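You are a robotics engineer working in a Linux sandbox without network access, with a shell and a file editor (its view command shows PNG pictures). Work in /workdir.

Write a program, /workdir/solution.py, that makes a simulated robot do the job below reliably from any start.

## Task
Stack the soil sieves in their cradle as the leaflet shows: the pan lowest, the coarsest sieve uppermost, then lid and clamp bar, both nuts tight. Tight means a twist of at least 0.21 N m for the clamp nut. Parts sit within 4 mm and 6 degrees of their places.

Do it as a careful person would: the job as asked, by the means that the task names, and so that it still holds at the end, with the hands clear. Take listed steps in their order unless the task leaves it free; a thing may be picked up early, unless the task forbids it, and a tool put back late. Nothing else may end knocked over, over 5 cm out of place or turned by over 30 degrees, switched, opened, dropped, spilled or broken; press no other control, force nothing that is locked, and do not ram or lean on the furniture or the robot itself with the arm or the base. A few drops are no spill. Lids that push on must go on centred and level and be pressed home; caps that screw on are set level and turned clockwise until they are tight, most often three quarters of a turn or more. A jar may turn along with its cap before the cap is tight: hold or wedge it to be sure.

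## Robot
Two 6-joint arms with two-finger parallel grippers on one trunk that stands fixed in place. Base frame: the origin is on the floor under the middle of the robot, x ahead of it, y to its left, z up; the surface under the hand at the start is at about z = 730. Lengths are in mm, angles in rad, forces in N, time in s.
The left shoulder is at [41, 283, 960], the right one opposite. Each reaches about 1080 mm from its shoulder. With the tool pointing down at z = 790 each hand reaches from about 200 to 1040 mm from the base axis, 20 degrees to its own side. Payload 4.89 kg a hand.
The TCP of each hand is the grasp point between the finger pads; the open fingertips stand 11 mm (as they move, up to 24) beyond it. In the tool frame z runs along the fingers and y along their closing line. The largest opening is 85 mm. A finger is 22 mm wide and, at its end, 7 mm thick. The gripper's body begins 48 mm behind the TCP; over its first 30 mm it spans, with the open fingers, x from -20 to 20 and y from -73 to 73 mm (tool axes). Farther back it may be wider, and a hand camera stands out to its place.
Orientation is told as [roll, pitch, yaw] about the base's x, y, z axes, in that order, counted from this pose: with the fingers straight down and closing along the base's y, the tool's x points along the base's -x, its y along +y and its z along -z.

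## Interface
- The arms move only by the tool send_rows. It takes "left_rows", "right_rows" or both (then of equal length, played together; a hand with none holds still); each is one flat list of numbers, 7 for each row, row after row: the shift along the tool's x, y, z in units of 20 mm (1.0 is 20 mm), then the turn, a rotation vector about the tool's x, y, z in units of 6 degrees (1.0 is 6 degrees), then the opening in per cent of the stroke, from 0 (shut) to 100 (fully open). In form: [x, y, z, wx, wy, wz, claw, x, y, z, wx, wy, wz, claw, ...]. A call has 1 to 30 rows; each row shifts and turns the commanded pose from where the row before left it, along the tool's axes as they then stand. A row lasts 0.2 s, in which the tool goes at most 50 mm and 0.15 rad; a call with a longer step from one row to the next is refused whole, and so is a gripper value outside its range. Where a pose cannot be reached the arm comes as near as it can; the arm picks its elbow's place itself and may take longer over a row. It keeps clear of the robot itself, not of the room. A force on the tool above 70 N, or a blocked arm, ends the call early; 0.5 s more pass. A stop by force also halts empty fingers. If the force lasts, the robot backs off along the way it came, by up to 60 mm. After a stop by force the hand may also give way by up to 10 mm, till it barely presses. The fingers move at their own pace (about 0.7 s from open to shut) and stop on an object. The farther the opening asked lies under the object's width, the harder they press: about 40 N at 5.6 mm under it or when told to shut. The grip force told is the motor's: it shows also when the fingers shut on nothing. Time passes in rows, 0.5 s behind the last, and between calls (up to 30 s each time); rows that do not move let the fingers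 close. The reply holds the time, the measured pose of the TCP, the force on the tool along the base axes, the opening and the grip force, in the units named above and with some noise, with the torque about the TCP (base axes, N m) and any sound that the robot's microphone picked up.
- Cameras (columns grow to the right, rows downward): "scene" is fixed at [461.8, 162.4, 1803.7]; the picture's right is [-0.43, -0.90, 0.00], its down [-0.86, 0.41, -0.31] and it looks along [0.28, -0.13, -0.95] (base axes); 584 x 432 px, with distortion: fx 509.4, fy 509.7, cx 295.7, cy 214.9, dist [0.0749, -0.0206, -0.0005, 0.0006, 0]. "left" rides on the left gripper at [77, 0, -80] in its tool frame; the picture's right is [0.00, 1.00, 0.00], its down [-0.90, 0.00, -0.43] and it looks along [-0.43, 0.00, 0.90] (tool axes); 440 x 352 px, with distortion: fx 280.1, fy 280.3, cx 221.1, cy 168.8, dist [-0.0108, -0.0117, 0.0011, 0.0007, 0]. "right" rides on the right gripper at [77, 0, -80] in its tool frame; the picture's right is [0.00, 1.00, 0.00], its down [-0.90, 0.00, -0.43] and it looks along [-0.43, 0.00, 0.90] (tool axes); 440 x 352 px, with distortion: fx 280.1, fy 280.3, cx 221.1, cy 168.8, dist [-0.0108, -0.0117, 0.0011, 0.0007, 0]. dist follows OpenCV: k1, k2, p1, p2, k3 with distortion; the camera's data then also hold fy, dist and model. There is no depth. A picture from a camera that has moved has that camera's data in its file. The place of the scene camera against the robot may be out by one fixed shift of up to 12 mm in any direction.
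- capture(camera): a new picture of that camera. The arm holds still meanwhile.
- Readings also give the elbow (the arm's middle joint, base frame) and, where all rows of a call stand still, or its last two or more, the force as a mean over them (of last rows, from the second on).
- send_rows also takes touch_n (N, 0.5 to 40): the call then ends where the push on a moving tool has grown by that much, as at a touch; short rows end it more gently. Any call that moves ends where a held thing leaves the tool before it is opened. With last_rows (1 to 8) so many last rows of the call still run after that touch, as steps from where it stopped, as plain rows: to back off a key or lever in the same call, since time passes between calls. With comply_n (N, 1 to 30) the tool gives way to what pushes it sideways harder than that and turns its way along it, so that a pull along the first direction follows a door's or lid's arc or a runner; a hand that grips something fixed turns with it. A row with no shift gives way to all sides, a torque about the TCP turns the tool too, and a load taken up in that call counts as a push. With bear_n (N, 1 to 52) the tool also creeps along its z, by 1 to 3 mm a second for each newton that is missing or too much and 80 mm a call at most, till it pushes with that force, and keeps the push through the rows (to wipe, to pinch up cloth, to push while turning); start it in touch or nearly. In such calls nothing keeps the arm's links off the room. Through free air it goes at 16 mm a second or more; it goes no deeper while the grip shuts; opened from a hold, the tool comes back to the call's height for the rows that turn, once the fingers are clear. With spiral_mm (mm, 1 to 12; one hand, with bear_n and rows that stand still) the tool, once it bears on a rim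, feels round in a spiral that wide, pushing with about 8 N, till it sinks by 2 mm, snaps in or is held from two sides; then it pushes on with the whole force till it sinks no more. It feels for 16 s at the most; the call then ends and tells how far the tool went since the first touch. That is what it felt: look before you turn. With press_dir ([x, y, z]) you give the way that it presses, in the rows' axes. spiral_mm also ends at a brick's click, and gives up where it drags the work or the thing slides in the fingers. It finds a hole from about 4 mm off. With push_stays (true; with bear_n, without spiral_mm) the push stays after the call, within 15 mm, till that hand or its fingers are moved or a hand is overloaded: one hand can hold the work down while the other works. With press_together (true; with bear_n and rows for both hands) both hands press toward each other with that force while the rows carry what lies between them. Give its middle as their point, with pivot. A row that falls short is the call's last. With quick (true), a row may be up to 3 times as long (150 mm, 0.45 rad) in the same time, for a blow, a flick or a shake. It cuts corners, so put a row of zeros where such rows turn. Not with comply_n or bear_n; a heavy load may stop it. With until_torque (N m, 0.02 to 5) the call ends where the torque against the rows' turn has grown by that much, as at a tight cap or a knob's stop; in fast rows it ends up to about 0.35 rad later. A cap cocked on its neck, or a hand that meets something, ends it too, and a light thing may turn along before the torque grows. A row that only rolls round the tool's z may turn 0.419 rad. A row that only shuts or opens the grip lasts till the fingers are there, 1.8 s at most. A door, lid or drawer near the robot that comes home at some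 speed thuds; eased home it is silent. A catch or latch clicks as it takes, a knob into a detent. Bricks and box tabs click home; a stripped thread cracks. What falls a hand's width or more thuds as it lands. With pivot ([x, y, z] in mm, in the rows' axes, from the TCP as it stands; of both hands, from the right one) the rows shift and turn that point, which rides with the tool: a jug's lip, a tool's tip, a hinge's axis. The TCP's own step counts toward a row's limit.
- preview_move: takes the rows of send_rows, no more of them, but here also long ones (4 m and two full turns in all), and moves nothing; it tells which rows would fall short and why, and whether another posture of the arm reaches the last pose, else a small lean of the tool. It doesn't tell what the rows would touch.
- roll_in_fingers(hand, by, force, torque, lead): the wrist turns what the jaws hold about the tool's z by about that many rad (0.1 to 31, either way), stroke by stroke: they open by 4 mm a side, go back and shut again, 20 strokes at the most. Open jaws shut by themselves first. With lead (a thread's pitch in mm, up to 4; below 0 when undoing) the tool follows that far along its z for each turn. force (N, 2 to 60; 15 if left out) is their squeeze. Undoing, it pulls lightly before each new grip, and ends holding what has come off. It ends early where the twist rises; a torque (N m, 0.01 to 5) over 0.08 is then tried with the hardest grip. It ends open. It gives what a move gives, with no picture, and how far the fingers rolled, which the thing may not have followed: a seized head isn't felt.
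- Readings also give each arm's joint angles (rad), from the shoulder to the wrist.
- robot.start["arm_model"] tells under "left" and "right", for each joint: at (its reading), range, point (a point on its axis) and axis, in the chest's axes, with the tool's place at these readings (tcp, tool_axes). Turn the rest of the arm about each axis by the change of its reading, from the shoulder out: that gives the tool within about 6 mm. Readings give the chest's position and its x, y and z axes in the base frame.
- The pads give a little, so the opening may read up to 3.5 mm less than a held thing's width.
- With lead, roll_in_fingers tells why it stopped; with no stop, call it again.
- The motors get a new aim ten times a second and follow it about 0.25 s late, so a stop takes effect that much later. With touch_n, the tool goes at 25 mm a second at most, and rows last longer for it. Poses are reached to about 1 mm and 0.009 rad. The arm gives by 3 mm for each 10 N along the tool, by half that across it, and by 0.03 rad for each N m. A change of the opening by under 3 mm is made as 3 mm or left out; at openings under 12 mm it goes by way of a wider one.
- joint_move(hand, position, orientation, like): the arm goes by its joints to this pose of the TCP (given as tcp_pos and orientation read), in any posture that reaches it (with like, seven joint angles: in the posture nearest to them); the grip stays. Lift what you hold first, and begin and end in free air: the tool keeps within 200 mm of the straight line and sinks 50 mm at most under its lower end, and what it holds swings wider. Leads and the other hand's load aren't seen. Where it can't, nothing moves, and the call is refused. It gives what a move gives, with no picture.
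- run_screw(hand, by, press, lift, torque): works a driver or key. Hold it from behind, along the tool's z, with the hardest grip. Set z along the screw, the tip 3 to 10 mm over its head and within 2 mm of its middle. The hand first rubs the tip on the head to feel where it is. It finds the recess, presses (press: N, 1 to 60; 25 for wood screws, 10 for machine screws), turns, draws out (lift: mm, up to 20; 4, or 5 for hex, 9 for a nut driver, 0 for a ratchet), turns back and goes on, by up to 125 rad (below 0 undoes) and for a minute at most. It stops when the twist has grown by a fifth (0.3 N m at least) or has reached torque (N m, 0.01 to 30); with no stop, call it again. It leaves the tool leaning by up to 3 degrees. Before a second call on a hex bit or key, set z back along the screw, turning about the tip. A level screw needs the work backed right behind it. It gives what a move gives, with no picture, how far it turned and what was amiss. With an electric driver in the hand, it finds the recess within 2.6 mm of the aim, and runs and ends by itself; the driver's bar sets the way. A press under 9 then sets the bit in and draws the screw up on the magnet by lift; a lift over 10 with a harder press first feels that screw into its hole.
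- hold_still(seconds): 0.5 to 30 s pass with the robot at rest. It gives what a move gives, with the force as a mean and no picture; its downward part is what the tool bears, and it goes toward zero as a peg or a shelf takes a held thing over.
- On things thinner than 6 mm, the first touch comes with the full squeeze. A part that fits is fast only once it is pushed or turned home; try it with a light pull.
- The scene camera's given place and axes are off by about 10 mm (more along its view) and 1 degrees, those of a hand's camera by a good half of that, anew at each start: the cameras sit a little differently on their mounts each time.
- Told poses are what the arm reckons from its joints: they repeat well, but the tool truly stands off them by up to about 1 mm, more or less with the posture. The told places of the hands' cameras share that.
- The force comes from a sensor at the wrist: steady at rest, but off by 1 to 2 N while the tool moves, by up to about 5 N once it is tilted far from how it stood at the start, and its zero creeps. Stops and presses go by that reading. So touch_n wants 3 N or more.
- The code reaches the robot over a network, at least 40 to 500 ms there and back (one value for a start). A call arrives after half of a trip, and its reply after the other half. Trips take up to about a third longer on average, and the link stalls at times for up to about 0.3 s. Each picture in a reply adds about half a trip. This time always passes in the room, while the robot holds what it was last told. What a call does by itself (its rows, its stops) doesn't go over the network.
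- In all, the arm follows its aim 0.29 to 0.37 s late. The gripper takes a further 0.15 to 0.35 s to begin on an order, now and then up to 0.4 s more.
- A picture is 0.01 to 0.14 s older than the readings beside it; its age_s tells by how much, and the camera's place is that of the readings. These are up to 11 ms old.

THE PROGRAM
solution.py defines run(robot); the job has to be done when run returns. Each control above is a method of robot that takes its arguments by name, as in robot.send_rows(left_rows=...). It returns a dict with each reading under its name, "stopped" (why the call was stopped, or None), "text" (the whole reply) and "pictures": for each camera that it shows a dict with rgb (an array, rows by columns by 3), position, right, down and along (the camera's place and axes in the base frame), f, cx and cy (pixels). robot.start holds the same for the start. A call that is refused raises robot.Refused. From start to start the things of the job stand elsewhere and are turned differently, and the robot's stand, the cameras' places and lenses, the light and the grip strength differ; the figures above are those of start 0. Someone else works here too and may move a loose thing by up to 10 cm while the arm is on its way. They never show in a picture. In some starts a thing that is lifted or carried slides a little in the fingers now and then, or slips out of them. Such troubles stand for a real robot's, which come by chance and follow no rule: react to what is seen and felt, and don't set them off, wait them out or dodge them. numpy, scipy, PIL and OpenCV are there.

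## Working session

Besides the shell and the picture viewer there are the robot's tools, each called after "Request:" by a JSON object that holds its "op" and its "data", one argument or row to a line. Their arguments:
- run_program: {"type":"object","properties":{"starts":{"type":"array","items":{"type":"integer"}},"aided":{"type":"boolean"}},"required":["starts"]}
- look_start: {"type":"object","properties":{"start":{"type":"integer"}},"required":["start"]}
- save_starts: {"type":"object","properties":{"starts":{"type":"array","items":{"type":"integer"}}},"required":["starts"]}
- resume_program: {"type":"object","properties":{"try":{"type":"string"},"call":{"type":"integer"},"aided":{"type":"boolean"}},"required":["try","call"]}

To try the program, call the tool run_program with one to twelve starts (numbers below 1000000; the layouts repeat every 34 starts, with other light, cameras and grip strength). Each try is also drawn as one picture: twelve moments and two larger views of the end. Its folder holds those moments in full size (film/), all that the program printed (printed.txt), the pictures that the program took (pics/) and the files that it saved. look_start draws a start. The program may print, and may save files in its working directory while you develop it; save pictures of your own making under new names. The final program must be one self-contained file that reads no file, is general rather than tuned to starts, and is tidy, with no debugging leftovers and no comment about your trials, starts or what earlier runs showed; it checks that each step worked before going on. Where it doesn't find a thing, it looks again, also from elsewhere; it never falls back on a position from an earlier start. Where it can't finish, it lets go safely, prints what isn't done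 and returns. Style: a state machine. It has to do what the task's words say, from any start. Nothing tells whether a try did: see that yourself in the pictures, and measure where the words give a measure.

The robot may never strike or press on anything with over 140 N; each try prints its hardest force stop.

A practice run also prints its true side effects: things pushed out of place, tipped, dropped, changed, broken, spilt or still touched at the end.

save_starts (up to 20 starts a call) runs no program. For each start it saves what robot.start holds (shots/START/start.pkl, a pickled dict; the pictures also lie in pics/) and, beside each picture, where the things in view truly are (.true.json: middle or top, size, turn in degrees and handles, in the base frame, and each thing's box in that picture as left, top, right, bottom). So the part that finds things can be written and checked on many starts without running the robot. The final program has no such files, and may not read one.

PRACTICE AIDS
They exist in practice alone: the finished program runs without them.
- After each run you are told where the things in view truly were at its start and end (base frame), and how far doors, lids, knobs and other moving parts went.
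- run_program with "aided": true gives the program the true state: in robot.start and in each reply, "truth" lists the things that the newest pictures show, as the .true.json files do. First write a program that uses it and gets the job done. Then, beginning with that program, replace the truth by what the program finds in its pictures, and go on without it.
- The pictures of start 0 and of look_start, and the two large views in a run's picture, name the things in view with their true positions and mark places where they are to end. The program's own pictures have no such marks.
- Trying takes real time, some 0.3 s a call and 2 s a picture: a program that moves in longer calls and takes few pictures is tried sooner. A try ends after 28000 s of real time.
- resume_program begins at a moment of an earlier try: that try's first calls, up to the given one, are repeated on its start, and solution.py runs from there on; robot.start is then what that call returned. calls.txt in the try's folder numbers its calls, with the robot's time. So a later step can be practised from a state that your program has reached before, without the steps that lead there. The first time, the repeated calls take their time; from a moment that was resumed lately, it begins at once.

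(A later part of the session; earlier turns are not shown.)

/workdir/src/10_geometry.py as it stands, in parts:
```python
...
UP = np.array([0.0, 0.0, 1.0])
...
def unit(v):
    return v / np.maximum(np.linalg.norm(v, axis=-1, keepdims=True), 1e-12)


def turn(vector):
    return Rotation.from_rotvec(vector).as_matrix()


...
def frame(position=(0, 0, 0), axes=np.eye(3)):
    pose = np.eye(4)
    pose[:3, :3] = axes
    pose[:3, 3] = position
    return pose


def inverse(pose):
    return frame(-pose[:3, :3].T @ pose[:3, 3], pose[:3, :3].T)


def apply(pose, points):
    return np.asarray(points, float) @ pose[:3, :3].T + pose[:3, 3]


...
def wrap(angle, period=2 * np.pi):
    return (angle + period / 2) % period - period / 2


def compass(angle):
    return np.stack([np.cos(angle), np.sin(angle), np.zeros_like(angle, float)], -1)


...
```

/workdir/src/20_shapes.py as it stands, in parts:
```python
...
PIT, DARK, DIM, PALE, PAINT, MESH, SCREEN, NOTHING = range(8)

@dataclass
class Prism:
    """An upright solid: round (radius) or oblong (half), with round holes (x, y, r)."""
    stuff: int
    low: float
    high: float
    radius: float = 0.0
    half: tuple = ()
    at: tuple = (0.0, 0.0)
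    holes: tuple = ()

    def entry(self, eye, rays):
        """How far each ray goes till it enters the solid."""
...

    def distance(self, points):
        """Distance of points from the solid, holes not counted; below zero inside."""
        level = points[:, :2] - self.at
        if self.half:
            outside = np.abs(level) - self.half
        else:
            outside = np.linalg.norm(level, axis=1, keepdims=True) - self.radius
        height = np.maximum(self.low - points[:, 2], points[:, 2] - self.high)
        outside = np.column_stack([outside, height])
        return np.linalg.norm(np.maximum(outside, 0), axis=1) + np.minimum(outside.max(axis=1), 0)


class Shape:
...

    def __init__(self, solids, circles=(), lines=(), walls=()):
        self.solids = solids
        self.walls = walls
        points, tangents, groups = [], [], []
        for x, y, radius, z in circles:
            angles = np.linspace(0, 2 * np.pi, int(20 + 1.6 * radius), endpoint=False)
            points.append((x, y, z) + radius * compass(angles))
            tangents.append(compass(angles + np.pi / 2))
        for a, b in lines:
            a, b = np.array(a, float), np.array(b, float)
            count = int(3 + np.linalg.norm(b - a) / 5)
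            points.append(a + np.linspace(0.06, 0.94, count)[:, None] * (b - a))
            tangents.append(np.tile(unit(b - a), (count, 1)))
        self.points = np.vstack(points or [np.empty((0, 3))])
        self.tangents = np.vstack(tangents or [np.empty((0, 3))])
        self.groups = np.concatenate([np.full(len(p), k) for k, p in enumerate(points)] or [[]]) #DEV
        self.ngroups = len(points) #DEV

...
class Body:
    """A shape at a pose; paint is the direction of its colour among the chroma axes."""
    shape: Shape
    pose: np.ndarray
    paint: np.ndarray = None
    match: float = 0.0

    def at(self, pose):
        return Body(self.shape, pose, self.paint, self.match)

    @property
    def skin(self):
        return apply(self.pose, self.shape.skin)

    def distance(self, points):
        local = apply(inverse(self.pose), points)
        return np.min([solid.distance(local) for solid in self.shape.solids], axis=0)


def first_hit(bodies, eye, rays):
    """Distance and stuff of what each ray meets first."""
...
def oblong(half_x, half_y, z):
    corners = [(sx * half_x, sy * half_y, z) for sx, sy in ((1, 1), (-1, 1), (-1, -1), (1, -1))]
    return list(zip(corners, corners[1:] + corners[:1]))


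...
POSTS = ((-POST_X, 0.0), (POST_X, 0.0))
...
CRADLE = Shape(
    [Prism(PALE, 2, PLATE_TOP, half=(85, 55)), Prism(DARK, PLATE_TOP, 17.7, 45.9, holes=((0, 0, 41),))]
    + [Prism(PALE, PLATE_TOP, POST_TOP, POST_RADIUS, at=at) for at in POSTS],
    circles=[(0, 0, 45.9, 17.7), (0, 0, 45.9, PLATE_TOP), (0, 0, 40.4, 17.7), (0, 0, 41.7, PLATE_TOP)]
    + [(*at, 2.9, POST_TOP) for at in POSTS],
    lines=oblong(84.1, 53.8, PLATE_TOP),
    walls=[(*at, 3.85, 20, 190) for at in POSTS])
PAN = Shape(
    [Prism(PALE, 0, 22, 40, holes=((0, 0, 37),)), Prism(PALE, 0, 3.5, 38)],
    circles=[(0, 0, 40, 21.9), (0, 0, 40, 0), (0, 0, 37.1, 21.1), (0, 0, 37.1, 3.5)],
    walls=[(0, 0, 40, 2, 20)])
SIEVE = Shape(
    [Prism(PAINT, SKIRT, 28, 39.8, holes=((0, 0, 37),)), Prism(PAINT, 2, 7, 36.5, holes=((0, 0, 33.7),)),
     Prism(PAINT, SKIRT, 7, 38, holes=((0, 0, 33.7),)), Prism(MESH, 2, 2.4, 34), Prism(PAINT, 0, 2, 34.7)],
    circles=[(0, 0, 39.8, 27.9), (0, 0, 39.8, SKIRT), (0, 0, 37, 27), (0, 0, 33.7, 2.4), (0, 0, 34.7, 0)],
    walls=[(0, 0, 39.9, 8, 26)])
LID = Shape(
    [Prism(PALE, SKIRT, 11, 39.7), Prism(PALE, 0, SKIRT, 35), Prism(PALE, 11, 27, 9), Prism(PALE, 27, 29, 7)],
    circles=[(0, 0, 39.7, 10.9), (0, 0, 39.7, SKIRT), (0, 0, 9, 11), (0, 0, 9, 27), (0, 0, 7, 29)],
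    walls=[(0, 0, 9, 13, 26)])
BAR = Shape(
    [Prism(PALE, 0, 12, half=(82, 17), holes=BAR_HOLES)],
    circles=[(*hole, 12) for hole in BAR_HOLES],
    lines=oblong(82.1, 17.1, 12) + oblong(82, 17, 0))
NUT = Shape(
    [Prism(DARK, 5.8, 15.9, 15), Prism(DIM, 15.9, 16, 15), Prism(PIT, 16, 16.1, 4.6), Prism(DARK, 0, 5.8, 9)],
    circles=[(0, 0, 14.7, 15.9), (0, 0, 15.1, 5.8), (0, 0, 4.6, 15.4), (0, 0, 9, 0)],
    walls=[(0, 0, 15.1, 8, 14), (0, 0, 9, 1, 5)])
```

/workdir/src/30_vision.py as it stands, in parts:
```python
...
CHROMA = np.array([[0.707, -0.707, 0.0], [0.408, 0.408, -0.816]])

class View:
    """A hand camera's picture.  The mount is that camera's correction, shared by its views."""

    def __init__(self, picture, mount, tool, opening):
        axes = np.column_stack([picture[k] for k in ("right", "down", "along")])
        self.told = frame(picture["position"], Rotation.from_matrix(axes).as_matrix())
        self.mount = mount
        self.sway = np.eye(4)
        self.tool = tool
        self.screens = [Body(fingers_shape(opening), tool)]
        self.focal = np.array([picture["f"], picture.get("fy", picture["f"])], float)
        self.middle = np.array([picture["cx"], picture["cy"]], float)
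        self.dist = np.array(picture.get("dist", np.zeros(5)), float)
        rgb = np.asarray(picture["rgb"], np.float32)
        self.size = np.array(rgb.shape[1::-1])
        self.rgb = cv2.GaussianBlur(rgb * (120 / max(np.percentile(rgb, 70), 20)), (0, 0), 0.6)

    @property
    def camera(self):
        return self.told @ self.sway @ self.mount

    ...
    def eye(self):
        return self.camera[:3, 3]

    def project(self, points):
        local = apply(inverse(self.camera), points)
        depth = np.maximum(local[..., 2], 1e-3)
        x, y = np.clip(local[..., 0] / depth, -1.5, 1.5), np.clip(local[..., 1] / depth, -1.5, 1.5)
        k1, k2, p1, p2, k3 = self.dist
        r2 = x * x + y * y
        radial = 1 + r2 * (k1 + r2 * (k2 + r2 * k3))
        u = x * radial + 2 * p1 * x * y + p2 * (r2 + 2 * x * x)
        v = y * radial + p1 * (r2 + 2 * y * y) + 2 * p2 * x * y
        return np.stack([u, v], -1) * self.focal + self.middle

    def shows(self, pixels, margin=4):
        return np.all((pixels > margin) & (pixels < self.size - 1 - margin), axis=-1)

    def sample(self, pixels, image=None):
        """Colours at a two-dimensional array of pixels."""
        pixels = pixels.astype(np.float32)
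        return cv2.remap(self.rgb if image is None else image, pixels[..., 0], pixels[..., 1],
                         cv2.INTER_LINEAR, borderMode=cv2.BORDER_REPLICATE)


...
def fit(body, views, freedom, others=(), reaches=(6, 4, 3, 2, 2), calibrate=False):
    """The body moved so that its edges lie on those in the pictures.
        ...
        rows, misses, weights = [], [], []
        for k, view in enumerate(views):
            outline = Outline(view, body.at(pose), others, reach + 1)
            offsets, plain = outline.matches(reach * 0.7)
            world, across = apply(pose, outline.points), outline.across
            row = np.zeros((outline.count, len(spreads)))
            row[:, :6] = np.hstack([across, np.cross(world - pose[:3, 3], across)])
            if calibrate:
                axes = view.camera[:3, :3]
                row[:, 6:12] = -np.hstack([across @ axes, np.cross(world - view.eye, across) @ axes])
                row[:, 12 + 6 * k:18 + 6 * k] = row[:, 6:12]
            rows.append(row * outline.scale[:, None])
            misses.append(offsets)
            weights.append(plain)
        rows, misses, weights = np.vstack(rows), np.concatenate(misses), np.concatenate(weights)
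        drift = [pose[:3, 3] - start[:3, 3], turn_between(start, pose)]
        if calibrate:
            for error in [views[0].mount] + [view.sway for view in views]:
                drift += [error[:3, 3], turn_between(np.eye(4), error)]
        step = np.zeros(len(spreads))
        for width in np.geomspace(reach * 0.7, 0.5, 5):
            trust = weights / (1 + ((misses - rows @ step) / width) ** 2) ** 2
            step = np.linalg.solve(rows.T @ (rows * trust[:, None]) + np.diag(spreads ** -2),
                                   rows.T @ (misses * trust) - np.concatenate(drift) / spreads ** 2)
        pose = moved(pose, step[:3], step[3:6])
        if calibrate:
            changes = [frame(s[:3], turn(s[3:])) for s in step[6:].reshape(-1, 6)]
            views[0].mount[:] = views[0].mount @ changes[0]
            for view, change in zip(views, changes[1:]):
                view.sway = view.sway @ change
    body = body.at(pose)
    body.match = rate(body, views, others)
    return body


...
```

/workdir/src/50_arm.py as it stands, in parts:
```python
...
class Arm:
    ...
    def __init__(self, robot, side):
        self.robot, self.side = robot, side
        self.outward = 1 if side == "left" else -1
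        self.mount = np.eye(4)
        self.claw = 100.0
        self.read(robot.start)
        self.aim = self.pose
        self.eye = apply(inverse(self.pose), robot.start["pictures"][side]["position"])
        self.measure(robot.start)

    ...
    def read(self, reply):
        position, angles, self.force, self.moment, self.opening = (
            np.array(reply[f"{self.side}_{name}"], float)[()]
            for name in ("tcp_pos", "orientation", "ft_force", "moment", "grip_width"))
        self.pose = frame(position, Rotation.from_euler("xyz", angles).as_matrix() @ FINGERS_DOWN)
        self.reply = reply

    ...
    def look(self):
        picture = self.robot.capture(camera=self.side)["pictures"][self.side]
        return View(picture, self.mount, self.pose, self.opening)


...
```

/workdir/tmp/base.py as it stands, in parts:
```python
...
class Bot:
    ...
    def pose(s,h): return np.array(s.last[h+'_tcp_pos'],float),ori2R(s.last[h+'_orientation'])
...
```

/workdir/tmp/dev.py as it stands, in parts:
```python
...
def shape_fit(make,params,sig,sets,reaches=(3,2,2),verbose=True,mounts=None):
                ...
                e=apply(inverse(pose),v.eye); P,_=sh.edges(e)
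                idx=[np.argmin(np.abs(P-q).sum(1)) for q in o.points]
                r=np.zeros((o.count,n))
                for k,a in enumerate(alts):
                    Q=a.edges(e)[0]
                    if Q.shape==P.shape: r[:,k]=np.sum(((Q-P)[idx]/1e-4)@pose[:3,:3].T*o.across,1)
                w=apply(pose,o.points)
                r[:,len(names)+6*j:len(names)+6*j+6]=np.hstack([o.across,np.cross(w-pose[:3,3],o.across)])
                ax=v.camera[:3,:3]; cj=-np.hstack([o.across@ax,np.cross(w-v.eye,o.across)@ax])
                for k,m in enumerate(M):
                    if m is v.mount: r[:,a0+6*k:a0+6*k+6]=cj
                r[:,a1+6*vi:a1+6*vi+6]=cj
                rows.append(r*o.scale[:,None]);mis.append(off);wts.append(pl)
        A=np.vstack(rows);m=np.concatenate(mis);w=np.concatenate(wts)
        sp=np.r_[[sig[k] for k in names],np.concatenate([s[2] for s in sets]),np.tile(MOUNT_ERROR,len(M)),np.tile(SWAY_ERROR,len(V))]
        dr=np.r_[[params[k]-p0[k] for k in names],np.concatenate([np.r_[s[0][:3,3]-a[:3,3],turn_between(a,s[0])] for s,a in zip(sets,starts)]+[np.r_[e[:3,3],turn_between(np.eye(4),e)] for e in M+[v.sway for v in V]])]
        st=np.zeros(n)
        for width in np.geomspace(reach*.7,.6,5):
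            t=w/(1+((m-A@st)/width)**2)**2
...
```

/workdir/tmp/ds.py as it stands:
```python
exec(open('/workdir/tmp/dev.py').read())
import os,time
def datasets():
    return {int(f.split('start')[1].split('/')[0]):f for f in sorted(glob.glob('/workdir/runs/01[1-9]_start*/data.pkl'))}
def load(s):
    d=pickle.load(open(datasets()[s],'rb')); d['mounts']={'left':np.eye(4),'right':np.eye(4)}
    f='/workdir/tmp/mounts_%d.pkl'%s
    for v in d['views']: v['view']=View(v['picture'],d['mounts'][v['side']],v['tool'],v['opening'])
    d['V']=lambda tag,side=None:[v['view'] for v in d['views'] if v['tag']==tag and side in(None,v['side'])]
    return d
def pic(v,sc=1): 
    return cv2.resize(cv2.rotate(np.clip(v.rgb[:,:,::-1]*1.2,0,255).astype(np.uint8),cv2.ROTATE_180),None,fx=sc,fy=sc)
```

View /workdir/tmp/a.png

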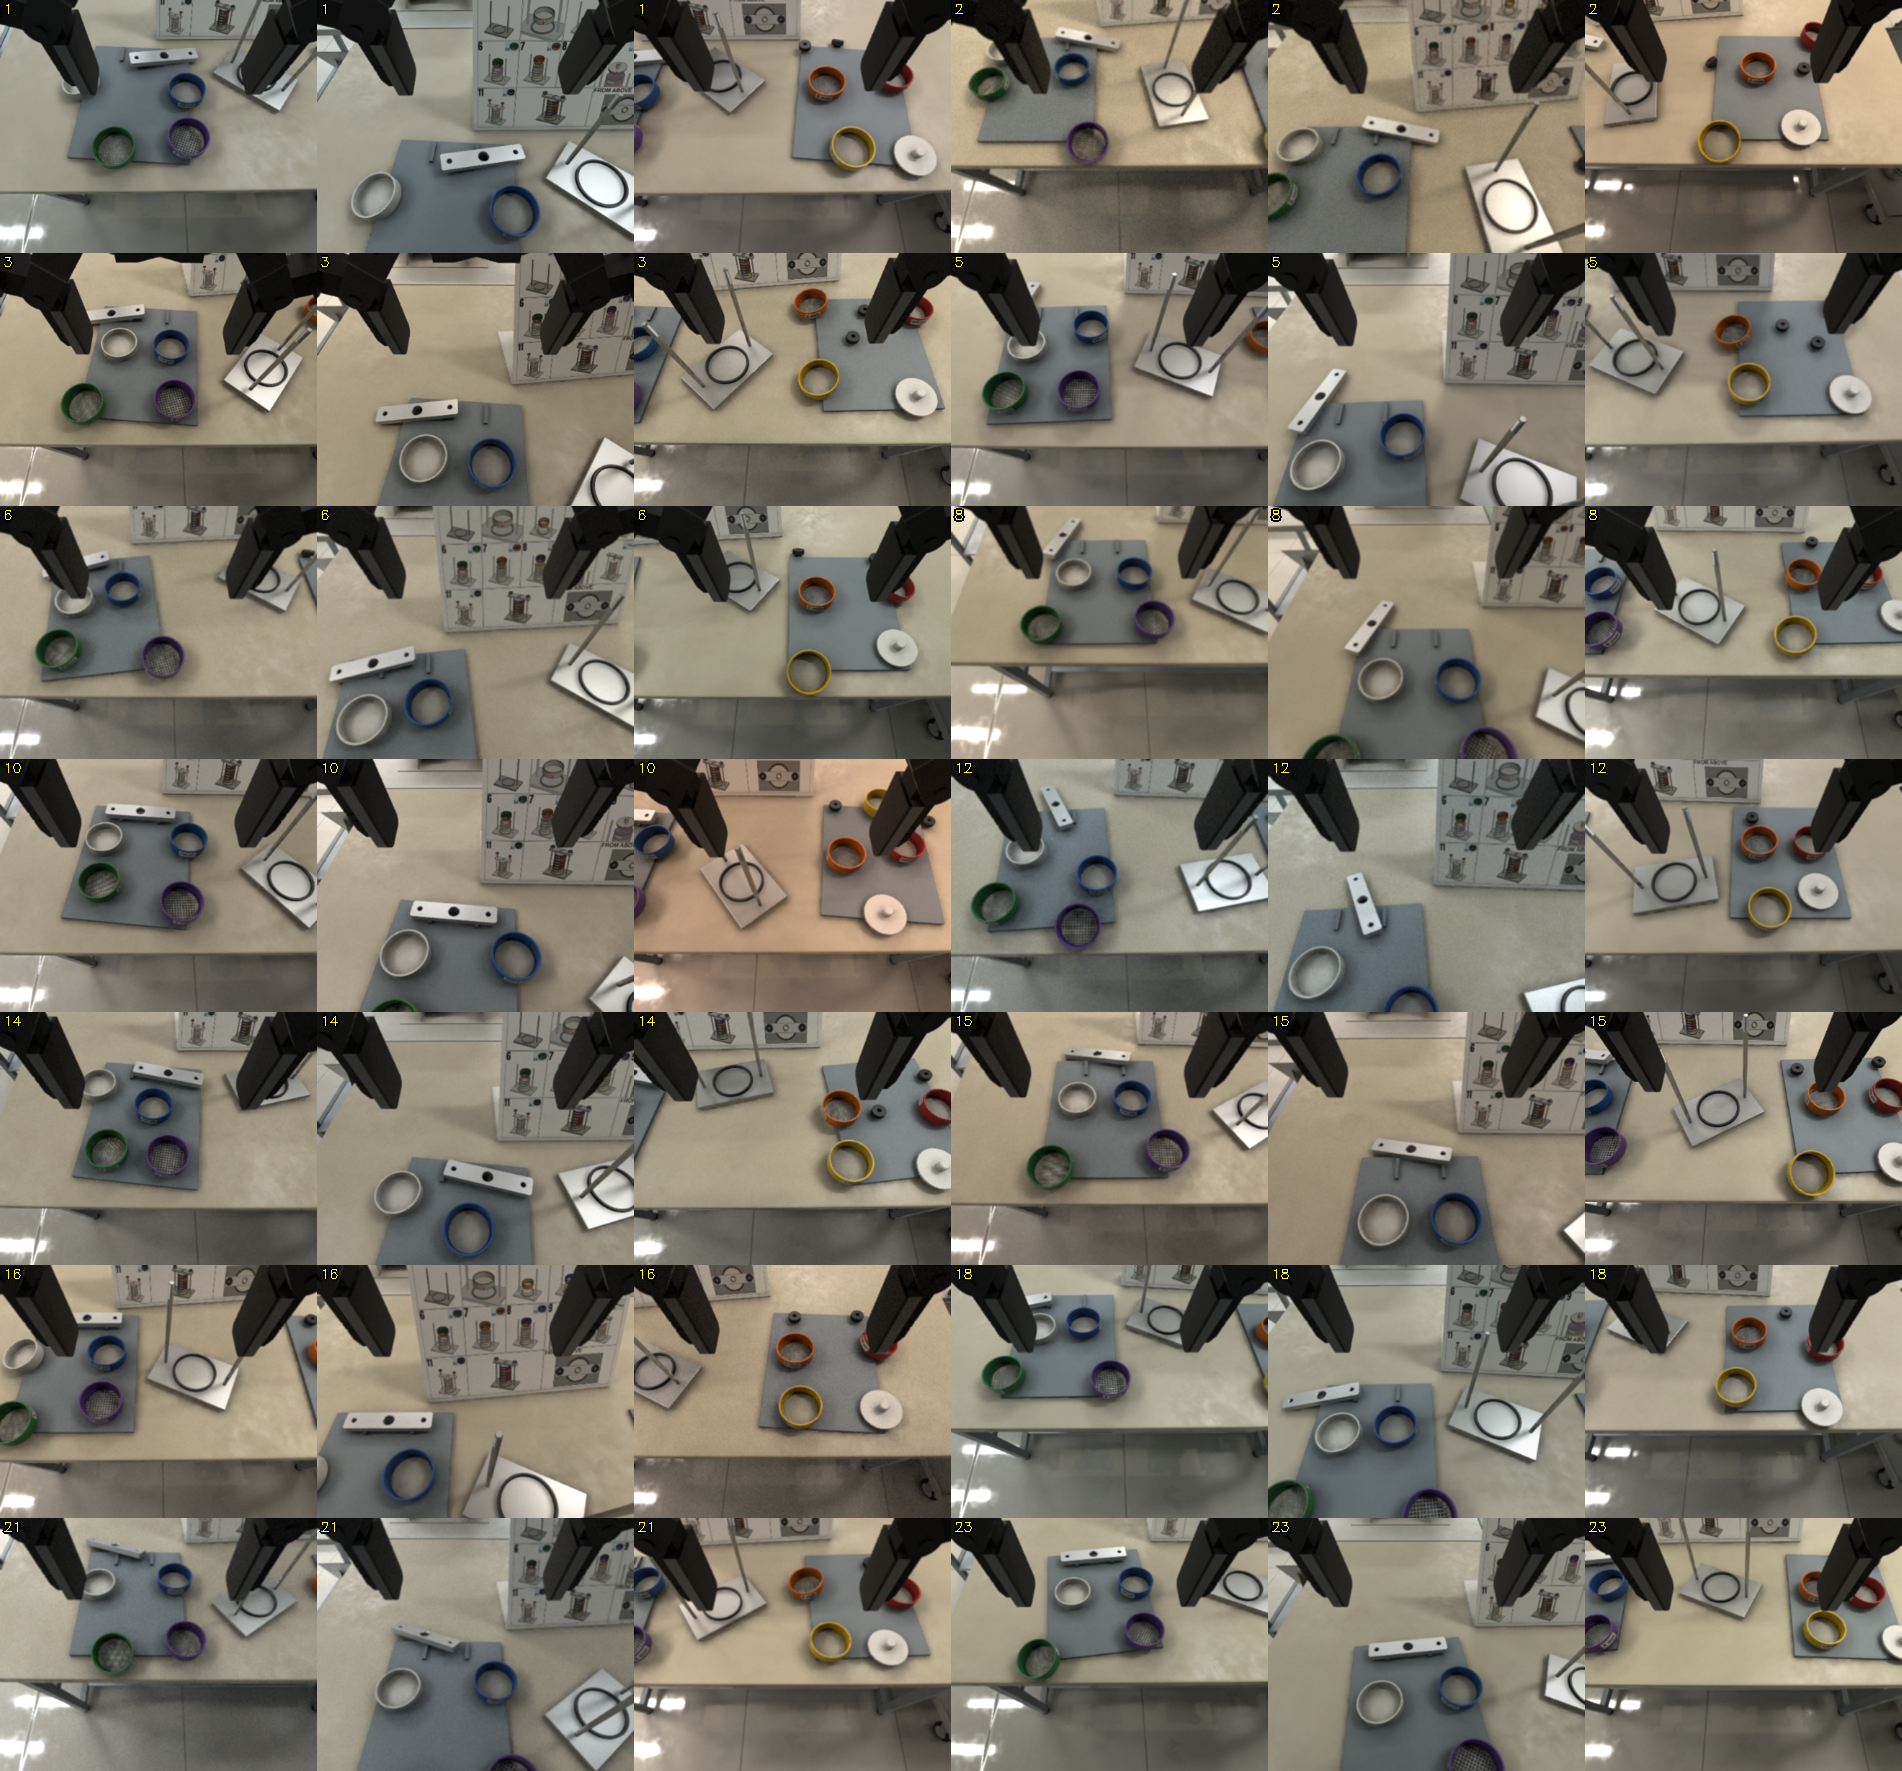

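```bash
cd /workdir && cat > tmp/c1.py <<'E'
exec(open('/workdir/tmp/ds.py').read())
# colours of the things relative to the table
def table_colour(views):
    g=np.stack(np.meshgrid(np.arange(640,1000,8.),np.arange(-560,560,8.),[730.],indexing='ij'),-1)[:,:,0]
    C=[]
    for v in views:
        px=v.project(g); C.append(v.sample(px)[v.shows(px)])
    C=np.vstack(C); C=C[(C.mean(1)>70)&(C.max(1)<250)]
    w=np.log(C[:,0]/C[:,2]); lo,hi=np.percentile(w,[55,85])
    return np.median(C[(w>lo)&(w<hi)],0)
H={}
for s in sorted(datasets()):
    d=load(s)
    for side in('left','right'):
        t=table_colour(d['V']('survey',side)); out=[]
        for k,u in d['truth'].items():
            vs=d['V'](k,side)
            if not vs or 'cradle' in k: continue
            c=np.array(u['centre'])
            r={'soil':38.5,'pan':38.5,'lid':25,'nut':9,'bar':14}[[n for n in('soil','pan','lid','nut','bar') if n in k.split()][0]]
            pts=c+r*compass(np.linspace(0,6.28,60))+UP*(5 if r<30 else 0)
            col=np.vstack([v.sample(v.project(pts)[None])[0] for v in vs])/t
            if 'soil' in k:
                sat=(col.max(1)-col.min(1))/col.max(1); col=col[sat>np.median(sat)]
            col=np.median(col,0); H.setdefault(k[:9],[]).append(col)
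        print(s,side,t)
for k,c in H.items():
    c=np.array(c)*(1.12,1.02,0.86); ch=c@CHROMA.T/c.mean(1)[:,None]; hue=np.degrees(np.arctan2(ch[:,1],ch[:,0]))
    print(k,'lum',np.round(np.percentile(c.mean(1),[0,50,100]),2),'sat',np.round(np.percentile(np.linalg.norm(ch,axis=1),[0,50,100]),2),'hue',np.round(np.percentile(hue,[0,50,100])))
E
python3 tmp/c1.py
```

```text
1 left [127.379 125.535 112.292]
1 right [133.123 123.069 107.534]
2 left [139.7   125.768 102.194]
2 right [156.692 137.18  110.19 ]
3 left [129.537 119.759  99.705]
3 right [133.794 124.1   103.939]
5 left [126.05  118.193 101.928]
5 right [135.216 127.128 111.344]
6 left [127.966 120.882 103.078]
6 right [133.412 128.319 110.013]
8 left [127.63  117.156  96.489]
8 right [135.21  129.785 111.749]
10 left [123.184 115.092  99.322]
10 right [144.61  119.682  95.023]
12 left [122.853 122.244 109.89 ]
12 right [135.66  129.091 112.653]
14 left [129.649 123.257 106.122]
14 right [132.828 125.72  107.508]
15 left [135.407 123.073 103.749]
15 right [134.297 125.865 108.626]
16 left [135.053 123.739 104.531]
16 right [141.226 125.791 104.713]
18 left [130.536 128.228 113.202]
18 right [139.814 133.85  116.689]
21 left [124.794 120.436 106.599]
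21 right [146.678 133.566 112.543]
23 left [126.277 121.377 104.254]
23 right [143.267 135.039 112.732]
sieve pan lum [0.5  0.66 0.78] sat [0.06 0.1  0.15] hue [66. 70. 75.]
blue soil lum [0.24 0.28 0.57] sat [0.13 0.67 0.79] hue [-129. -112. -110.]
green soi lum [0.17 0.21 0.4 ] sat [0.12 0.59 0.71] hue [131. 149. 153.]
purple so lum [0.21 0.29 0.61] sat [0.13 0.46 0.54] hue [-60. -57. -30.]
clamp bar lum [0.74 1.18 1.37] sat [0.05 0.06 0.14] hue [54. 61. 64.]
yellow so lum [0.35 0.39 0.58] sat [0.86 0.93 1.03] hue [72. 74. 75.]
red soil  lum [0.13 0.21 0.34] sat [1.04 1.1  1.46] hue [33. 35. 36.]
orange so lum [0.25 0.32 0.45] sat [1.   1.08 1.26] hue [49. 51. 54.]
sieve lid lum [1.1  1.23 1.32] sat [0.08 0.09 0.1 ] hue [63. 66. 68.]
clamp nut lum [0.2  0.32 0.41] sat [0.01 0.05 0.12] hue [49. 61. 92.]
```

```bash
cd /workdir && python3 - <<'E'
s=open('src/30_vision.py').read()
s=s.replace('''class View:
    """A hand camera's picture.  The mount is that camera's correction, shared by its views."""

    def __init__(self, picture, mount, tool, opening):''','''@dataclass
class Camera:
    """What is learnt about a hand camera: the error of its mount and its colour cast."""
    mount: np.ndarray = field(default_factory=frame)
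    cast: np.ndarray = field(default_factory=lambda: np.ones(3))


class View:
    """A hand camera's picture."""

    def __init__(self, picture, camera, tool, opening):''')
s=s.replace("        self.mount = mount\n","        self.camera = camera\n")
s=s.replace('''    def camera(self):
        return self.told @ self.sway @ self.mount''','''    def pose(self):
        return self.told @ self.sway @ self.camera.mount''')
s=s.replace("return self.camera[:3, 3]","return self.pose[:3, 3]").replace("apply(inverse(self.camera), points)","apply(inverse(self.pose), points)")
s=s.replace("axes = view.camera[:3, :3]","axes = view.pose[:3, :3]").replace("[views[0].mount] +","[views[0].camera.mount] +")
s=s.replace("views[0].mount[:] = views[0].mount @ changes[0]","views[0].camera.mount = views[0].camera.mount @ changes[0]")
s=s.replace("        self.tool = tool\n","")
open('src/30_vision.py','w').write(s)
s=open('src/50_arm.py').read()
s=s.replace("self.mount = np.eye(4)","self.camera = Camera()").replace("View(picture, self.mount,","View(picture, self.camera,")
open('src/50_arm.py','w').write(s)
s=open('tmp/dev.py').read()
s=s.replace("v.camera[:3,:3]","v.pose[:3,:3]").replace("m is v.mount","m is v.camera.mount")
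open('tmp/dev.py','w').write(s)
s=open('tmp/ds.py').read()
s=s.replace("{'left':np.eye(4),'right':np.eye(4)}","{'left':Camera(),'right':Camera()}").replace("d['mounts']","d['cams']")
s+='''
def kind_of(k):
    return {'sieve cradle':'cradle','sieve pan':'pan','sieve lid':'lid','clamp bar':'bar'}.get(k) or ('nut' if 'nut' in k else k.split()[0]+' sieve' if 'soil' in k else None)
'''
open('tmp/ds.py','w').write(s)
s=open('src/20_shapes.py').read()
s=s.replace('''    def __init__(self, solids, circles=(), lines=(), walls=()):
        self.solids = solids
''','''    def __init__(self, solids, circles=(), lines=(), walls=(), face=0.0, size=0.0):
        self.solids = solids
        self.face, self.size = face, size
''')
s=s.replace("walls=[(*at, 3.85, 20, 190) for at in POSTS])","walls=[(*at, 3.85, 20, 190) for at in POSTS], face=17.7, size=55)")
s=s.replace("walls=[(0, 0, 40, 2, 20)])","walls=[(0, 0, 40, 2, 20)], face=22, size=40)")
s=s.replace("walls=[(0, 0, 39.9, 8, 26)])","walls=[(0, 0, 39.9, 8, 26)], face=28, size=40)")
s=s.replace("walls=[(0, 0, 9, 13, 26)])","walls=[(0, 0, 9, 13, 26)], face=11, size=40)")
s=s.replace("oblong(82, 17, 0))","oblong(82, 17, 0), face=12, size=82)")
s=s.replace("(0, 0, 9, 1, 5)])","(0, 0, 9, 1, 5)], face=16, size=15)")
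s=s.replace('''    def distance(self, points):
        local = apply''','''    @property
    def face(self):
        """The middle of its top face."""
        return apply(self.pose, UP * self.shape.face)

    def distance(self, points):
        local = apply''',1)
open('src/20_shapes.py','w').write(s)
E
cat > src/40_finding.py <<'E'


# ----------------------------------------------------------------- finding

WORKTOP = ((520.0, 1090.0), (-720.0, 720.0))
TABLE_TINT = np.array([1.07, 1.005, 0.92])
HUES = {"yellow": 75, "blue": -112, "red": 33, "green": 154, "orange": 50, "purple": -65}


def level_grid(xs, ys, height):
    return np.stack(np.meshgrid(xs, ys, [height], indexing="ij"), -1)[:, :, 0]


def colour_cast(views, table):
    """A camera's cast, from the bare table: the warmer of the light surfaces that it sees."""
    grid = level_grid(np.arange(640, 1000, 8.0), np.arange(-560, 560, 8.0), table)
    colours = np.vstack([view.sample(view.project(grid))[view.shows(view.project(grid))] for view in views])
    colours = colours[(colours.mean(axis=1) > 70) & (colours.max(axis=1) < 250)]
    warmth = colours[:, 0] / (colours[:, 2] + 1)
    low, high = np.percentile(warmth, [55, 85])
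    return np.median(colours[(warmth >= low) & (warmth <= high)], axis=0) / TABLE_TINT


def tone(body, views, stuff, others=()):
    """Lightness (the table's is 1), saturation and hue in degrees of the body's surfaces of that stuff."""
    steps = np.linspace(-1, 1, 31) * body.shape.size
    points = apply(body.pose, level_grid(steps, steps, 0.7 * body.shape.face).reshape(-1, 3))
    colours = [np.ones((1, 3))]
    for view in views:
        rays, pixels = unit(points - view.eye), view.project(points)
        depth, met = first_hit([body], view.eye, rays)
        free = (first_hit([*others, *view.screens], view.eye, rays)[0] > depth) & view.shows(pixels)
        colours.append(view.sample(pixels[None])[0][free & np.isin(met, stuff)] / view.camera.cast)
    colour = np.median(np.vstack(colours), axis=0)
    a, b = CHROMA @ colour / colour.mean()
    return colour.mean(), np.hypot(a, b), np.degrees(np.arctan2(b, a))


def name_of(body, views, others=()):
    """The name of the thing that has this shape and these colours; None if there is none."""
    shape = body.shape
    light, saturation, hue = tone(body, views, {SIEVE: [PAINT], NUT: [DARK, DIM]}.get(shape, [PALE]), others)
    if shape is SIEVE:
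        colour = min(HUES, key=lambda name: abs(wrap(HUES[name] - hue, 360)))
        return f"{colour} sieve" if saturation > 0.25 and abs(wrap(HUES[colour] - hue, 360)) < 30 else None
    if shape is NUT:
        return "nut" if light < 0.55 and saturation < 0.2 else None
    if shape is CRADLE and tone(body, views, [DARK], others)[0] > 0.75 * light:
        return None
    name = {CRADLE: "cradle", PAN: "pan", LID: "lid", BAR: "bar"}[shape]
    return name if light > 0.35 and saturation < 0.2 else None


def paint_of(name):
    hue = HUES.get(name.split()[0])
    return None if hue is None else compass(np.radians(hue))[:2]


class Plan:
    """A view redrawn as from straight above, as a field of edge directions."""

    CELL = 2.0

    def __init__(self, view, height, area=WORKTOP):
        self.view, self.height = view, height
        grid = level_grid(*(np.arange(*span, self.CELL) for span in area), height)
        pixels = view.project(grid)
        inside = view.shows(pixels, 2) & (np.linalg.norm(grid - view.eye, axis=2) < 1.6 * (view.eye[2] - height))
        window = np.ix_(inside.any(axis=1) | ~inside.any(), inside.any(axis=0) | ~inside.any())
        self.grid = grid[window]
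        picture = cv2.GaussianBlur(view.sample(pixels[window]), (0, 0), 0.5)
        gx, gy = (g / (picture.mean(axis=2, keepdims=True) + 30) for g in np.gradient(picture, axis=(0, 1)))
        edges = np.stack([np.sum(gx * gx - gy * gy, axis=2), np.sum(2 * gx * gy, axis=2)]) * inside[window]
        self.edges = (edges / (np.hypot(*edges) + 0.04 ** 2)).astype(np.float32)

    def spot(self, shape, foot, count=5, least=0.2):
        """Upright poses, standing at about this height, where the shape's top face fits the edges best."""
        eye = self.view.eye
        scale = (eye[2] - self.height) / (eye[2] - foot - shape.face)
        top = np.abs(shape.points[:, 2] - shape.face) < 1.5
        half = int(shape.size * scale / self.CELL) + 8
        yaws = np.arange(0, np.pi, np.pi / 30) if shape is BAR else np.zeros(1)
        answers = []
        for yaw in yaws:
            cells = np.round(shape.points[top] @ turn(UP * yaw).T * scale / self.CELL).astype(int) + half
            along = 2 * (np.arctan2(shape.tangents[top, 1], shape.tangents[top, 0]) + yaw)
            answer = 0
            for edges, part in zip(self.edges, (-np.cos(along), -np.sin(along))):
                kernel = np.zeros((2 * half + 1, 2 * half + 1), np.float32)
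                np.add.at(kernel, (cells[:, 0], cells[:, 1]), part / len(part))
                answer = answer + cv2.filter2D(edges, -1, cv2.GaussianBlur(kernel, (0, 0), 0.8),
                                               borderType=cv2.BORDER_CONSTANT)
            answers.append(answer)
        best = np.max(answers, axis=0)
        peaks = np.argwhere((best >= cv2.dilate(best, np.ones((13, 13)))) & (best > least))
        peaks = sorted(map(tuple, peaks), key=lambda cell: -best[cell])[:count]
        self.scores = [best[c] for c in peaks] #DEV
        return [frame(eye + (self.grid[cell] - eye) / scale - UP * shape.face,
                      turn(UP * yaws[np.argmax([answer[cell] for answer in answers])])) for cell in peaks]
E
cat > tmp/c2.py <<'E'
exec(open('/workdir/tmp/ds.py').read())
SHP=lambda n:{'cradle':CRADLE,'pan':PAN,'lid':LID,'bar':BAR,'nut':NUT}.get(n,SIEVE)
R={}
for s in sorted(datasets()):
    d=load(s); t0=time.time()
    for side in d['cams']: d['cams'][side].cast=colour_cast(d['V']('survey',side),730)
    best={}
    for v in d['V']('survey'):
        pl=Plan(v,755)
        for sh in (CRADLE,PAN,SIEVE,LID,BAR,NUT):
            P=pl.spot(sh,730 if sh is CRADLE else 738,count=30,least=.1)
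            for k,u in d['truth'].items():
                n=kind_of(k)
                if n and SHP(n) is sh:
                    for r,(p,sc) in enumerate(zip(P,pl.scores)):
                        e=np.linalg.norm(p[:2,3]-u['centre'][:2])
                        if e<22:
                            if k not in best or sc>best[k][0]: best[k]=(sc,r,e,name_of(Body(sh,p),[v]))
                            break
    print(s,'%.1fs'%(time.time()-t0),' '.join('%s %.2f/%d/%.0f%s'%(kind_of(k)[:4],*best[k][:3],'' if best[k][3]==kind_of(k) else '!%s'%best[k][3]) if k in best else k+' MISSING' for k in d['truth'] if kind_of(k)))
E
python3 tmp/c2.py
```

```text
1 2.4s crad 0.92/0/5 pan 0.80/0/4 yell 0.92/0/4 blue 0.89/0/6 red  0.93/0/2 gree 0.86/1/9 oran 0.93/0/5 purp 0.80/2/7 lid 0.76/0/6 bar 0.77/0/10 nut 0.50/1/15 nut 0.71/0/4
2 2.4s crad 0.95/0/6 pan 0.80/1/13 yell 0.89/1/2 blue 0.88/1/12 red  0.85/0/1 gree 0.86/0/9 oran 0.94/0/4 purp 0.84/2/13!None lid 0.78/0/5 bar 0.70/0/9 nut 0.46/1/18 nut 0.67/0/4
3 2.3s crad 0.93/0/9 pan 0.80/1/3 yell 0.88/1/4 blue 0.82/0/3 red  0.91/0/5 gree 0.81/0/8 oran 0.85/0/4 purp 0.74/4/6 lid 0.75/0/6 bar 0.76/0/8 nut 0.69/0/10 nut 0.70/0/9
5 2.4s crad 0.91/0/8 pan 0.85/0/2 yell 0.92/0/5 blue 0.89/0/4 red  0.87/0/5 gree 0.85/2/6 oran 0.90/0/3 purp 0.83/3/5 lid 0.77/0/10 bar 0.62/0/7 nut 0.67/1/3 nut 0.70/0/10
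6 2.4s crad 0.93/0/7 pan 0.84/2/5 yell 0.90/1/4 blue 0.88/1/3 red  0.88/0/8 gree 0.84/2/4 oran 0.92/0/5 purp 0.86/1/1 lid 0.72/0/1 bar 0.67/0/5 nut 0.49/1/7 nut 0.72/0/2
8 2.5s crad 0.91/0/11 pan 0.86/1/19 yell 0.88/1/11 blue 0.91/0/19 red  0.92/0/8 gree 0.87/2/17 oran 0.91/0/7 purp 0.86/3/16 lid 0.76/0/8 bar 0.36/2/7 nut 0.69/0/9 nut 0.68/0/9
10 2.5s crad 0.92/0/3 pan 0.86/1/6 yell 0.90/1/5 blue 0.90/0/3 red  0.93/0/7 gree 0.87/2/3 oran 0.92/0/4 purp 0.83/4/3 lid 0.71/0/3 bar 0.75/0/3 nut 0.69/0/9 nut 0.69/1/8
12 2.5s crad 0.94/0/7 pan 0.86/0/7 yell 0.92/0/7 blue 0.91/0/7 red  0.92/0/5 gree 0.87/2/7 oran 0.93/0/4 purp 0.87/1/9 lid 0.78/0/5 bar 0.70/0/7 nut 0.69/0/6 nut 0.59/1/8
14 2.4s crad 0.91/0/10 pan 0.85/1/9 yell 0.92/0/11 blue 0.90/0/6 red  0.92/1/6 gree 0.87/1/7 oran 0.89/2/5 purp 0.83/2/8 lid 0.62/3/7 bar 0.65/0/5 nut 0.70/0/3 nut 0.69/0/8
15 2.4s crad 0.94/0/5 pan 0.86/1/1 yell 0.88/1/4 blue 0.91/0/1 red  0.92/1/4 gree 0.86/1/2 oran 0.92/0/6 purp 0.83/3/0 lid 0.65/2/5 bar 0.70/0/3 nut 0.72/0/8 nut 0.71/0/6
16 2.4s crad 0.94/0/6 pan 0.85/1/6 yell 0.92/1/4 blue 0.90/0/8 red  0.89/0/7 gree 0.85/0/6 oran 0.93/0/4 purp 0.83/2/6 lid 0.71/1/5 bar 0.75/0/1 nut 0.69/1/6 nut 0.70/0/8
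18 2.4s crad 0.93/0/7 pan 0.85/2/3 yell 0.91/0/2 blue 0.90/1/4 red  0.91/0/2 gree 0.87/2/3 oran 0.93/0/2 purp 0.81/3/4 lid 0.72/0/2 bar 0.77/0/7 nut 0.68/0/3 nut 0.73/0/3
21 2.4s crad 0.93/0/4 pan 0.84/1/7 yell 0.91/0/3 blue 0.89/0/7 red  0.94/0/3 gree 0.79/2/4!None oran 0.88/1/3 purp 0.85/1/5 lid 0.80/0/4 bar 0.39/0/7 nut 0.69/0/3 nut 0.52/1/5
23 2.4s crad 0.93/0/5 pan 0.85/1/1 yell 0.92/0/7 blue 0.88/0/3 red  0.93/0/5 gree 0.80/0/6!None oran 0.92/0/5 purp 0.85/1/2 lid 0.71/0/5 bar 0.79/0/7 nut 0.71/0/6 nut 0.69/1/5
```

```bash
cd /workdir && python3 - <<'E'
s=open('src/20_shapes.py').read()
s=s.replace("face=17.7, size=55)","face=15, size=100)").replace("        self.face, self.size = face, size\n","        self.face, self.size, self.round = face, size, not lines\n")
open('src/20_shapes.py','w').write(s)
s=open('src/40_finding.py').read()
s=s.replace("shape.face) < 1.5","shape.face) < 3.1").replace("np.arange(0, np.pi, np.pi / 30) if shape is BAR else np.zeros(1)","np.arange(1 if shape.round else 30) * np.pi / 30")
s=s.replace("np.linspace(-1, 1, 31) * body.shape.size","np.linspace(-1, 1, 41) * body.shape.size")
s+='''

def sightings(views, table, shapes, area=WORKTOP, others=()):
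    """Named things of these shapes in the views, the likeliest first."""
    found = []
    for view in views:
        plan = Plan(view, table + 25, area)
        for shape in shapes:
            for pose in plan.spot(shape, table if shape is CRADLE else table + 7):
                slant = 1e-3 if shape is CRADLE else 0.15
                body = fit(Body(shape, pose), [view], (8, 8, 3, slant, slant, 0.05), others, (5, 3, 2))
                name = name_of(body, [view], others)
                if name:
                    found.append((name, body))
    return sorted(found, key=lambda entry: -entry[1].match)
'''
open('src/40_finding.py','w').write(s)
E
cat > tmp/c3.py <<'E'
exec(open('/workdir/tmp/ds.py').read())
for s in sorted(datasets()):
    d=load(s); t0=time.time()
    for side in d['cams']: d['cams'][side].cast=colour_cast(d['V']('survey',side),730)
    F=sightings(d['V']('survey'),730,(CRADLE,PAN,SIEVE,LID,BAR,NUT))
    T=[(kind_of(k),np.array(u['centre'][:2])) for k,u in d['truth'].items() if kind_of(k)]
    good={};bad=[]
    for n,b in F:
        j=[j for j,(m,c) in enumerate(T) if m==n and np.linalg.norm(c-b.face[:2])<25]
        if j: good.setdefault(j[0],b.match)
        else:
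            near=[m for m,c in T if np.linalg.norm(c-b.face[:2])<45]
            bad.append('%s %.2f@%s'%(n[:4],b.match,near[0][:4] if near else b.face[:2].astype(int)))
    print(s,'%.1fs'%(time.time()-t0),' '.join('%s %.2f'%(m[:4],good.get(j,0)) for j,(m,c) in enumerate(T)),'\n      BAD',bad[:7])
E
python3 tmp/c3.py
```

```text
1 6.5s crad 0.90 pan 0.79 yell 0.74 blue 0.84 red  0.83 gree 0.81 oran 0.83 purp 0.78 lid 0.75 bar 0.95 nut 0.45 nut 0.89 
      BAD ['pan 0.75@blue', 'pan 0.74@purp', 'lid 0.72@purp', 'pan 0.72@gree', 'lid 0.68@oran', 'pan 0.67@gree', 'lid 0.67@gree']
2 6.6s crad 0.88 pan 0.67 yell 0.68 blue 0.70 red  0.89 gree 0.84 oran 0.78 purp 0.71 lid 0.74 bar 0.81 nut 0.58 nut 0.92 
      BAD ['lid 0.73@oran', 'lid 0.72@purp', 'lid 0.67@gree', 'pan 0.66@blue', 'lid 0.63@gree', 'pan 0.63@blue', 'pan 0.61@gree']
3 6.8s crad 0.88 pan 0.75 yell 0.59 blue 0.67 red  0.86 gree 0.68 oran 0.79 purp 0.69 lid 0.76 bar 0.88 nut 0.94 nut 0.93 
      BAD ['lid 0.78@purp', 'pan 0.72@gree', 'pan 0.71@blue', 'pan 0.65@crad', 'lid 0.62@gree', 'pan 0.62@blue', 'lid 0.62@gree']
5 6.9s crad 0.88 pan 0.86 yell 0.76 blue 0.78 red  0.82 gree 0.78 oran 0.77 purp 0.71 lid 0.71 bar 0.95 nut 0.88 nut 0.88 
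      BAD ['lid 0.75@purp', 'lid 0.67@gree', 'pan 0.67@purp', 'pan 0.65@gree', 'pan 0.65@blue', 'lid 0.60@gree', 'pan 0.59@blue']
6 7.0s crad 0.88 pan 0.80 yell 0.62 blue 0.69 red  0.78 gree 0.66 oran 0.73 purp 0.70 lid 0.73 bar 0.87 nut 0.65 nut 0.94 
      BAD ['lid 0.76@purp', 'pan 0.69@blue', 'pan 0.66@blue', 'lid 0.66@purp', 'pan 0.64@purp', 'pan 0.63@red ', 'pan 0.62@gree']
8 7.1s crad 0.89 pan 0.70 yell 0.63 blue 0.82 red  0.70 gree 0.77 oran 0.84 purp 0.79 lid 0.71 bar 0.90 nut 0.91 nut 0.93 
      BAD ['lid 0.75@purp', 'pan 0.72@purp', 'pan 0.63@purp', 'pan 0.61@blue', 'nut 0.59@[1083 -114]', 'lid 0.59@blue', 'lid 0.59@[1081 -262]']
10 7.3s crad 0.91 pan 0.87 yell 0.71 blue 0.84 red  0.77 gree 0.83 oran 0.91 purp 0.81 lid 0.75 bar 0.93 nut 0.93 nut 0.85 
      BAD ['lid 0.83@pan', 'lid 0.74@purp', 'pan 0.68@purp', 'lid 0.68@gree', 'pan 0.64@blue', 'pan 0.63@gree', 'lid 0.63@gree']
12 7.5s crad 0.87 pan 0.83 yell 0.87 blue 0.79 red  0.72 gree 0.84 oran 0.75 purp 0.69 lid 0.70 bar 0.93 nut 0.92 nut 0.66 
      BAD ['lid 0.75@purp', 'pan 0.70@purp', 'lid 0.69@oran', 'lid 0.64@gree', 'bar 0.64@[898 283]', 'lid 0.62@purp', 'pan 0.62@purp']
14 7.1s crad 0.91 pan 0.86 yell 0.76 blue 0.76 red  0.89 gree 0.80 oran 0.86 purp 0.74 lid 0.75 bar 0.95 nut 0.90 nut 0.92 
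      BAD ['lid 0.76@purp', 'pan 0.69@red ', 'lid 0.69@oran', 'pan 0.69@blue', 'pan 0.67@gree', 'lid 0.67@gree', 'pan 0.66@gree']
15 7.2s crad 0.90 pan 0.83 yell 0.72 blue 0.82 red  0.87 gree 0.87 oran 0.86 purp 0.76 lid 0.78 bar 0.91 nut 0.94 nut 0.94 
      BAD ['lid 0.73@purp', 'lid 0.71@oran', 'lid 0.69@gree', 'pan 0.69@red ', 'lid 0.67@oran', 'lid 0.64@pan', 'pan 0.64@purp']
16 7.2s crad 0.90 pan 0.83 yell 0.86 blue 0.79 red  0.79 gree 0.81 oran 0.86 purp 0.78 lid 0.73 bar 0.92 nut 0.92 nut 0.93 
      BAD ['lid 0.73@blue', 'pan 0.71@blue', 'lid 0.68@purp', 'lid 0.67@oran', 'pan 0.67@purp', 'lid 0.65@purp', 'pan 0.65@gree']
18 7.4s crad 0.92 pan 0.84 yell 0.70 blue 0.81 red  0.79 gree 0.90 oran 0.75 purp 0.83 lid 0.73 bar 0.91 nut 0.92 nut 0.92 
      BAD ['lid 0.88@purp', 'pan 0.75@gree', 'lid 0.72@gree', 'lid 0.69@purp', 'pan 0.68@gree', 'pan 0.65@gree', 'pan 0.64@blue']
21 7.2s crad 0.93 pan 0.72 yell 0.71 blue 0.77 red  0.79 gree 0.63 oran 0.70 purp 0.75 lid 0.71 bar 0.57 nut 0.92 nut 0.73 
      BAD ['lid 0.64@purp', 'pan 0.63@blue', 'pan 0.63@purp', 'lid 0.59@gree', 'lid 0.58@blue', 'pan 0.58@gree', 'lid 0.55@pan']
23 6.7s crad 0.92 pan 0.83 yell 0.94 blue 0.79 red  0.80 gree 0.75 oran 0.74 purp 0.79 lid 0.74 bar 0.95 nut 0.91 nut 0.95 
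      BAD ['lid 0.70@purp', 'pan 0.66@gree', 'pan 0.66@blue', 'lid 0.64@gree', 'pan 0.63@purp', 'pan 0.63@purp', 'lid 0.62@crad']
```

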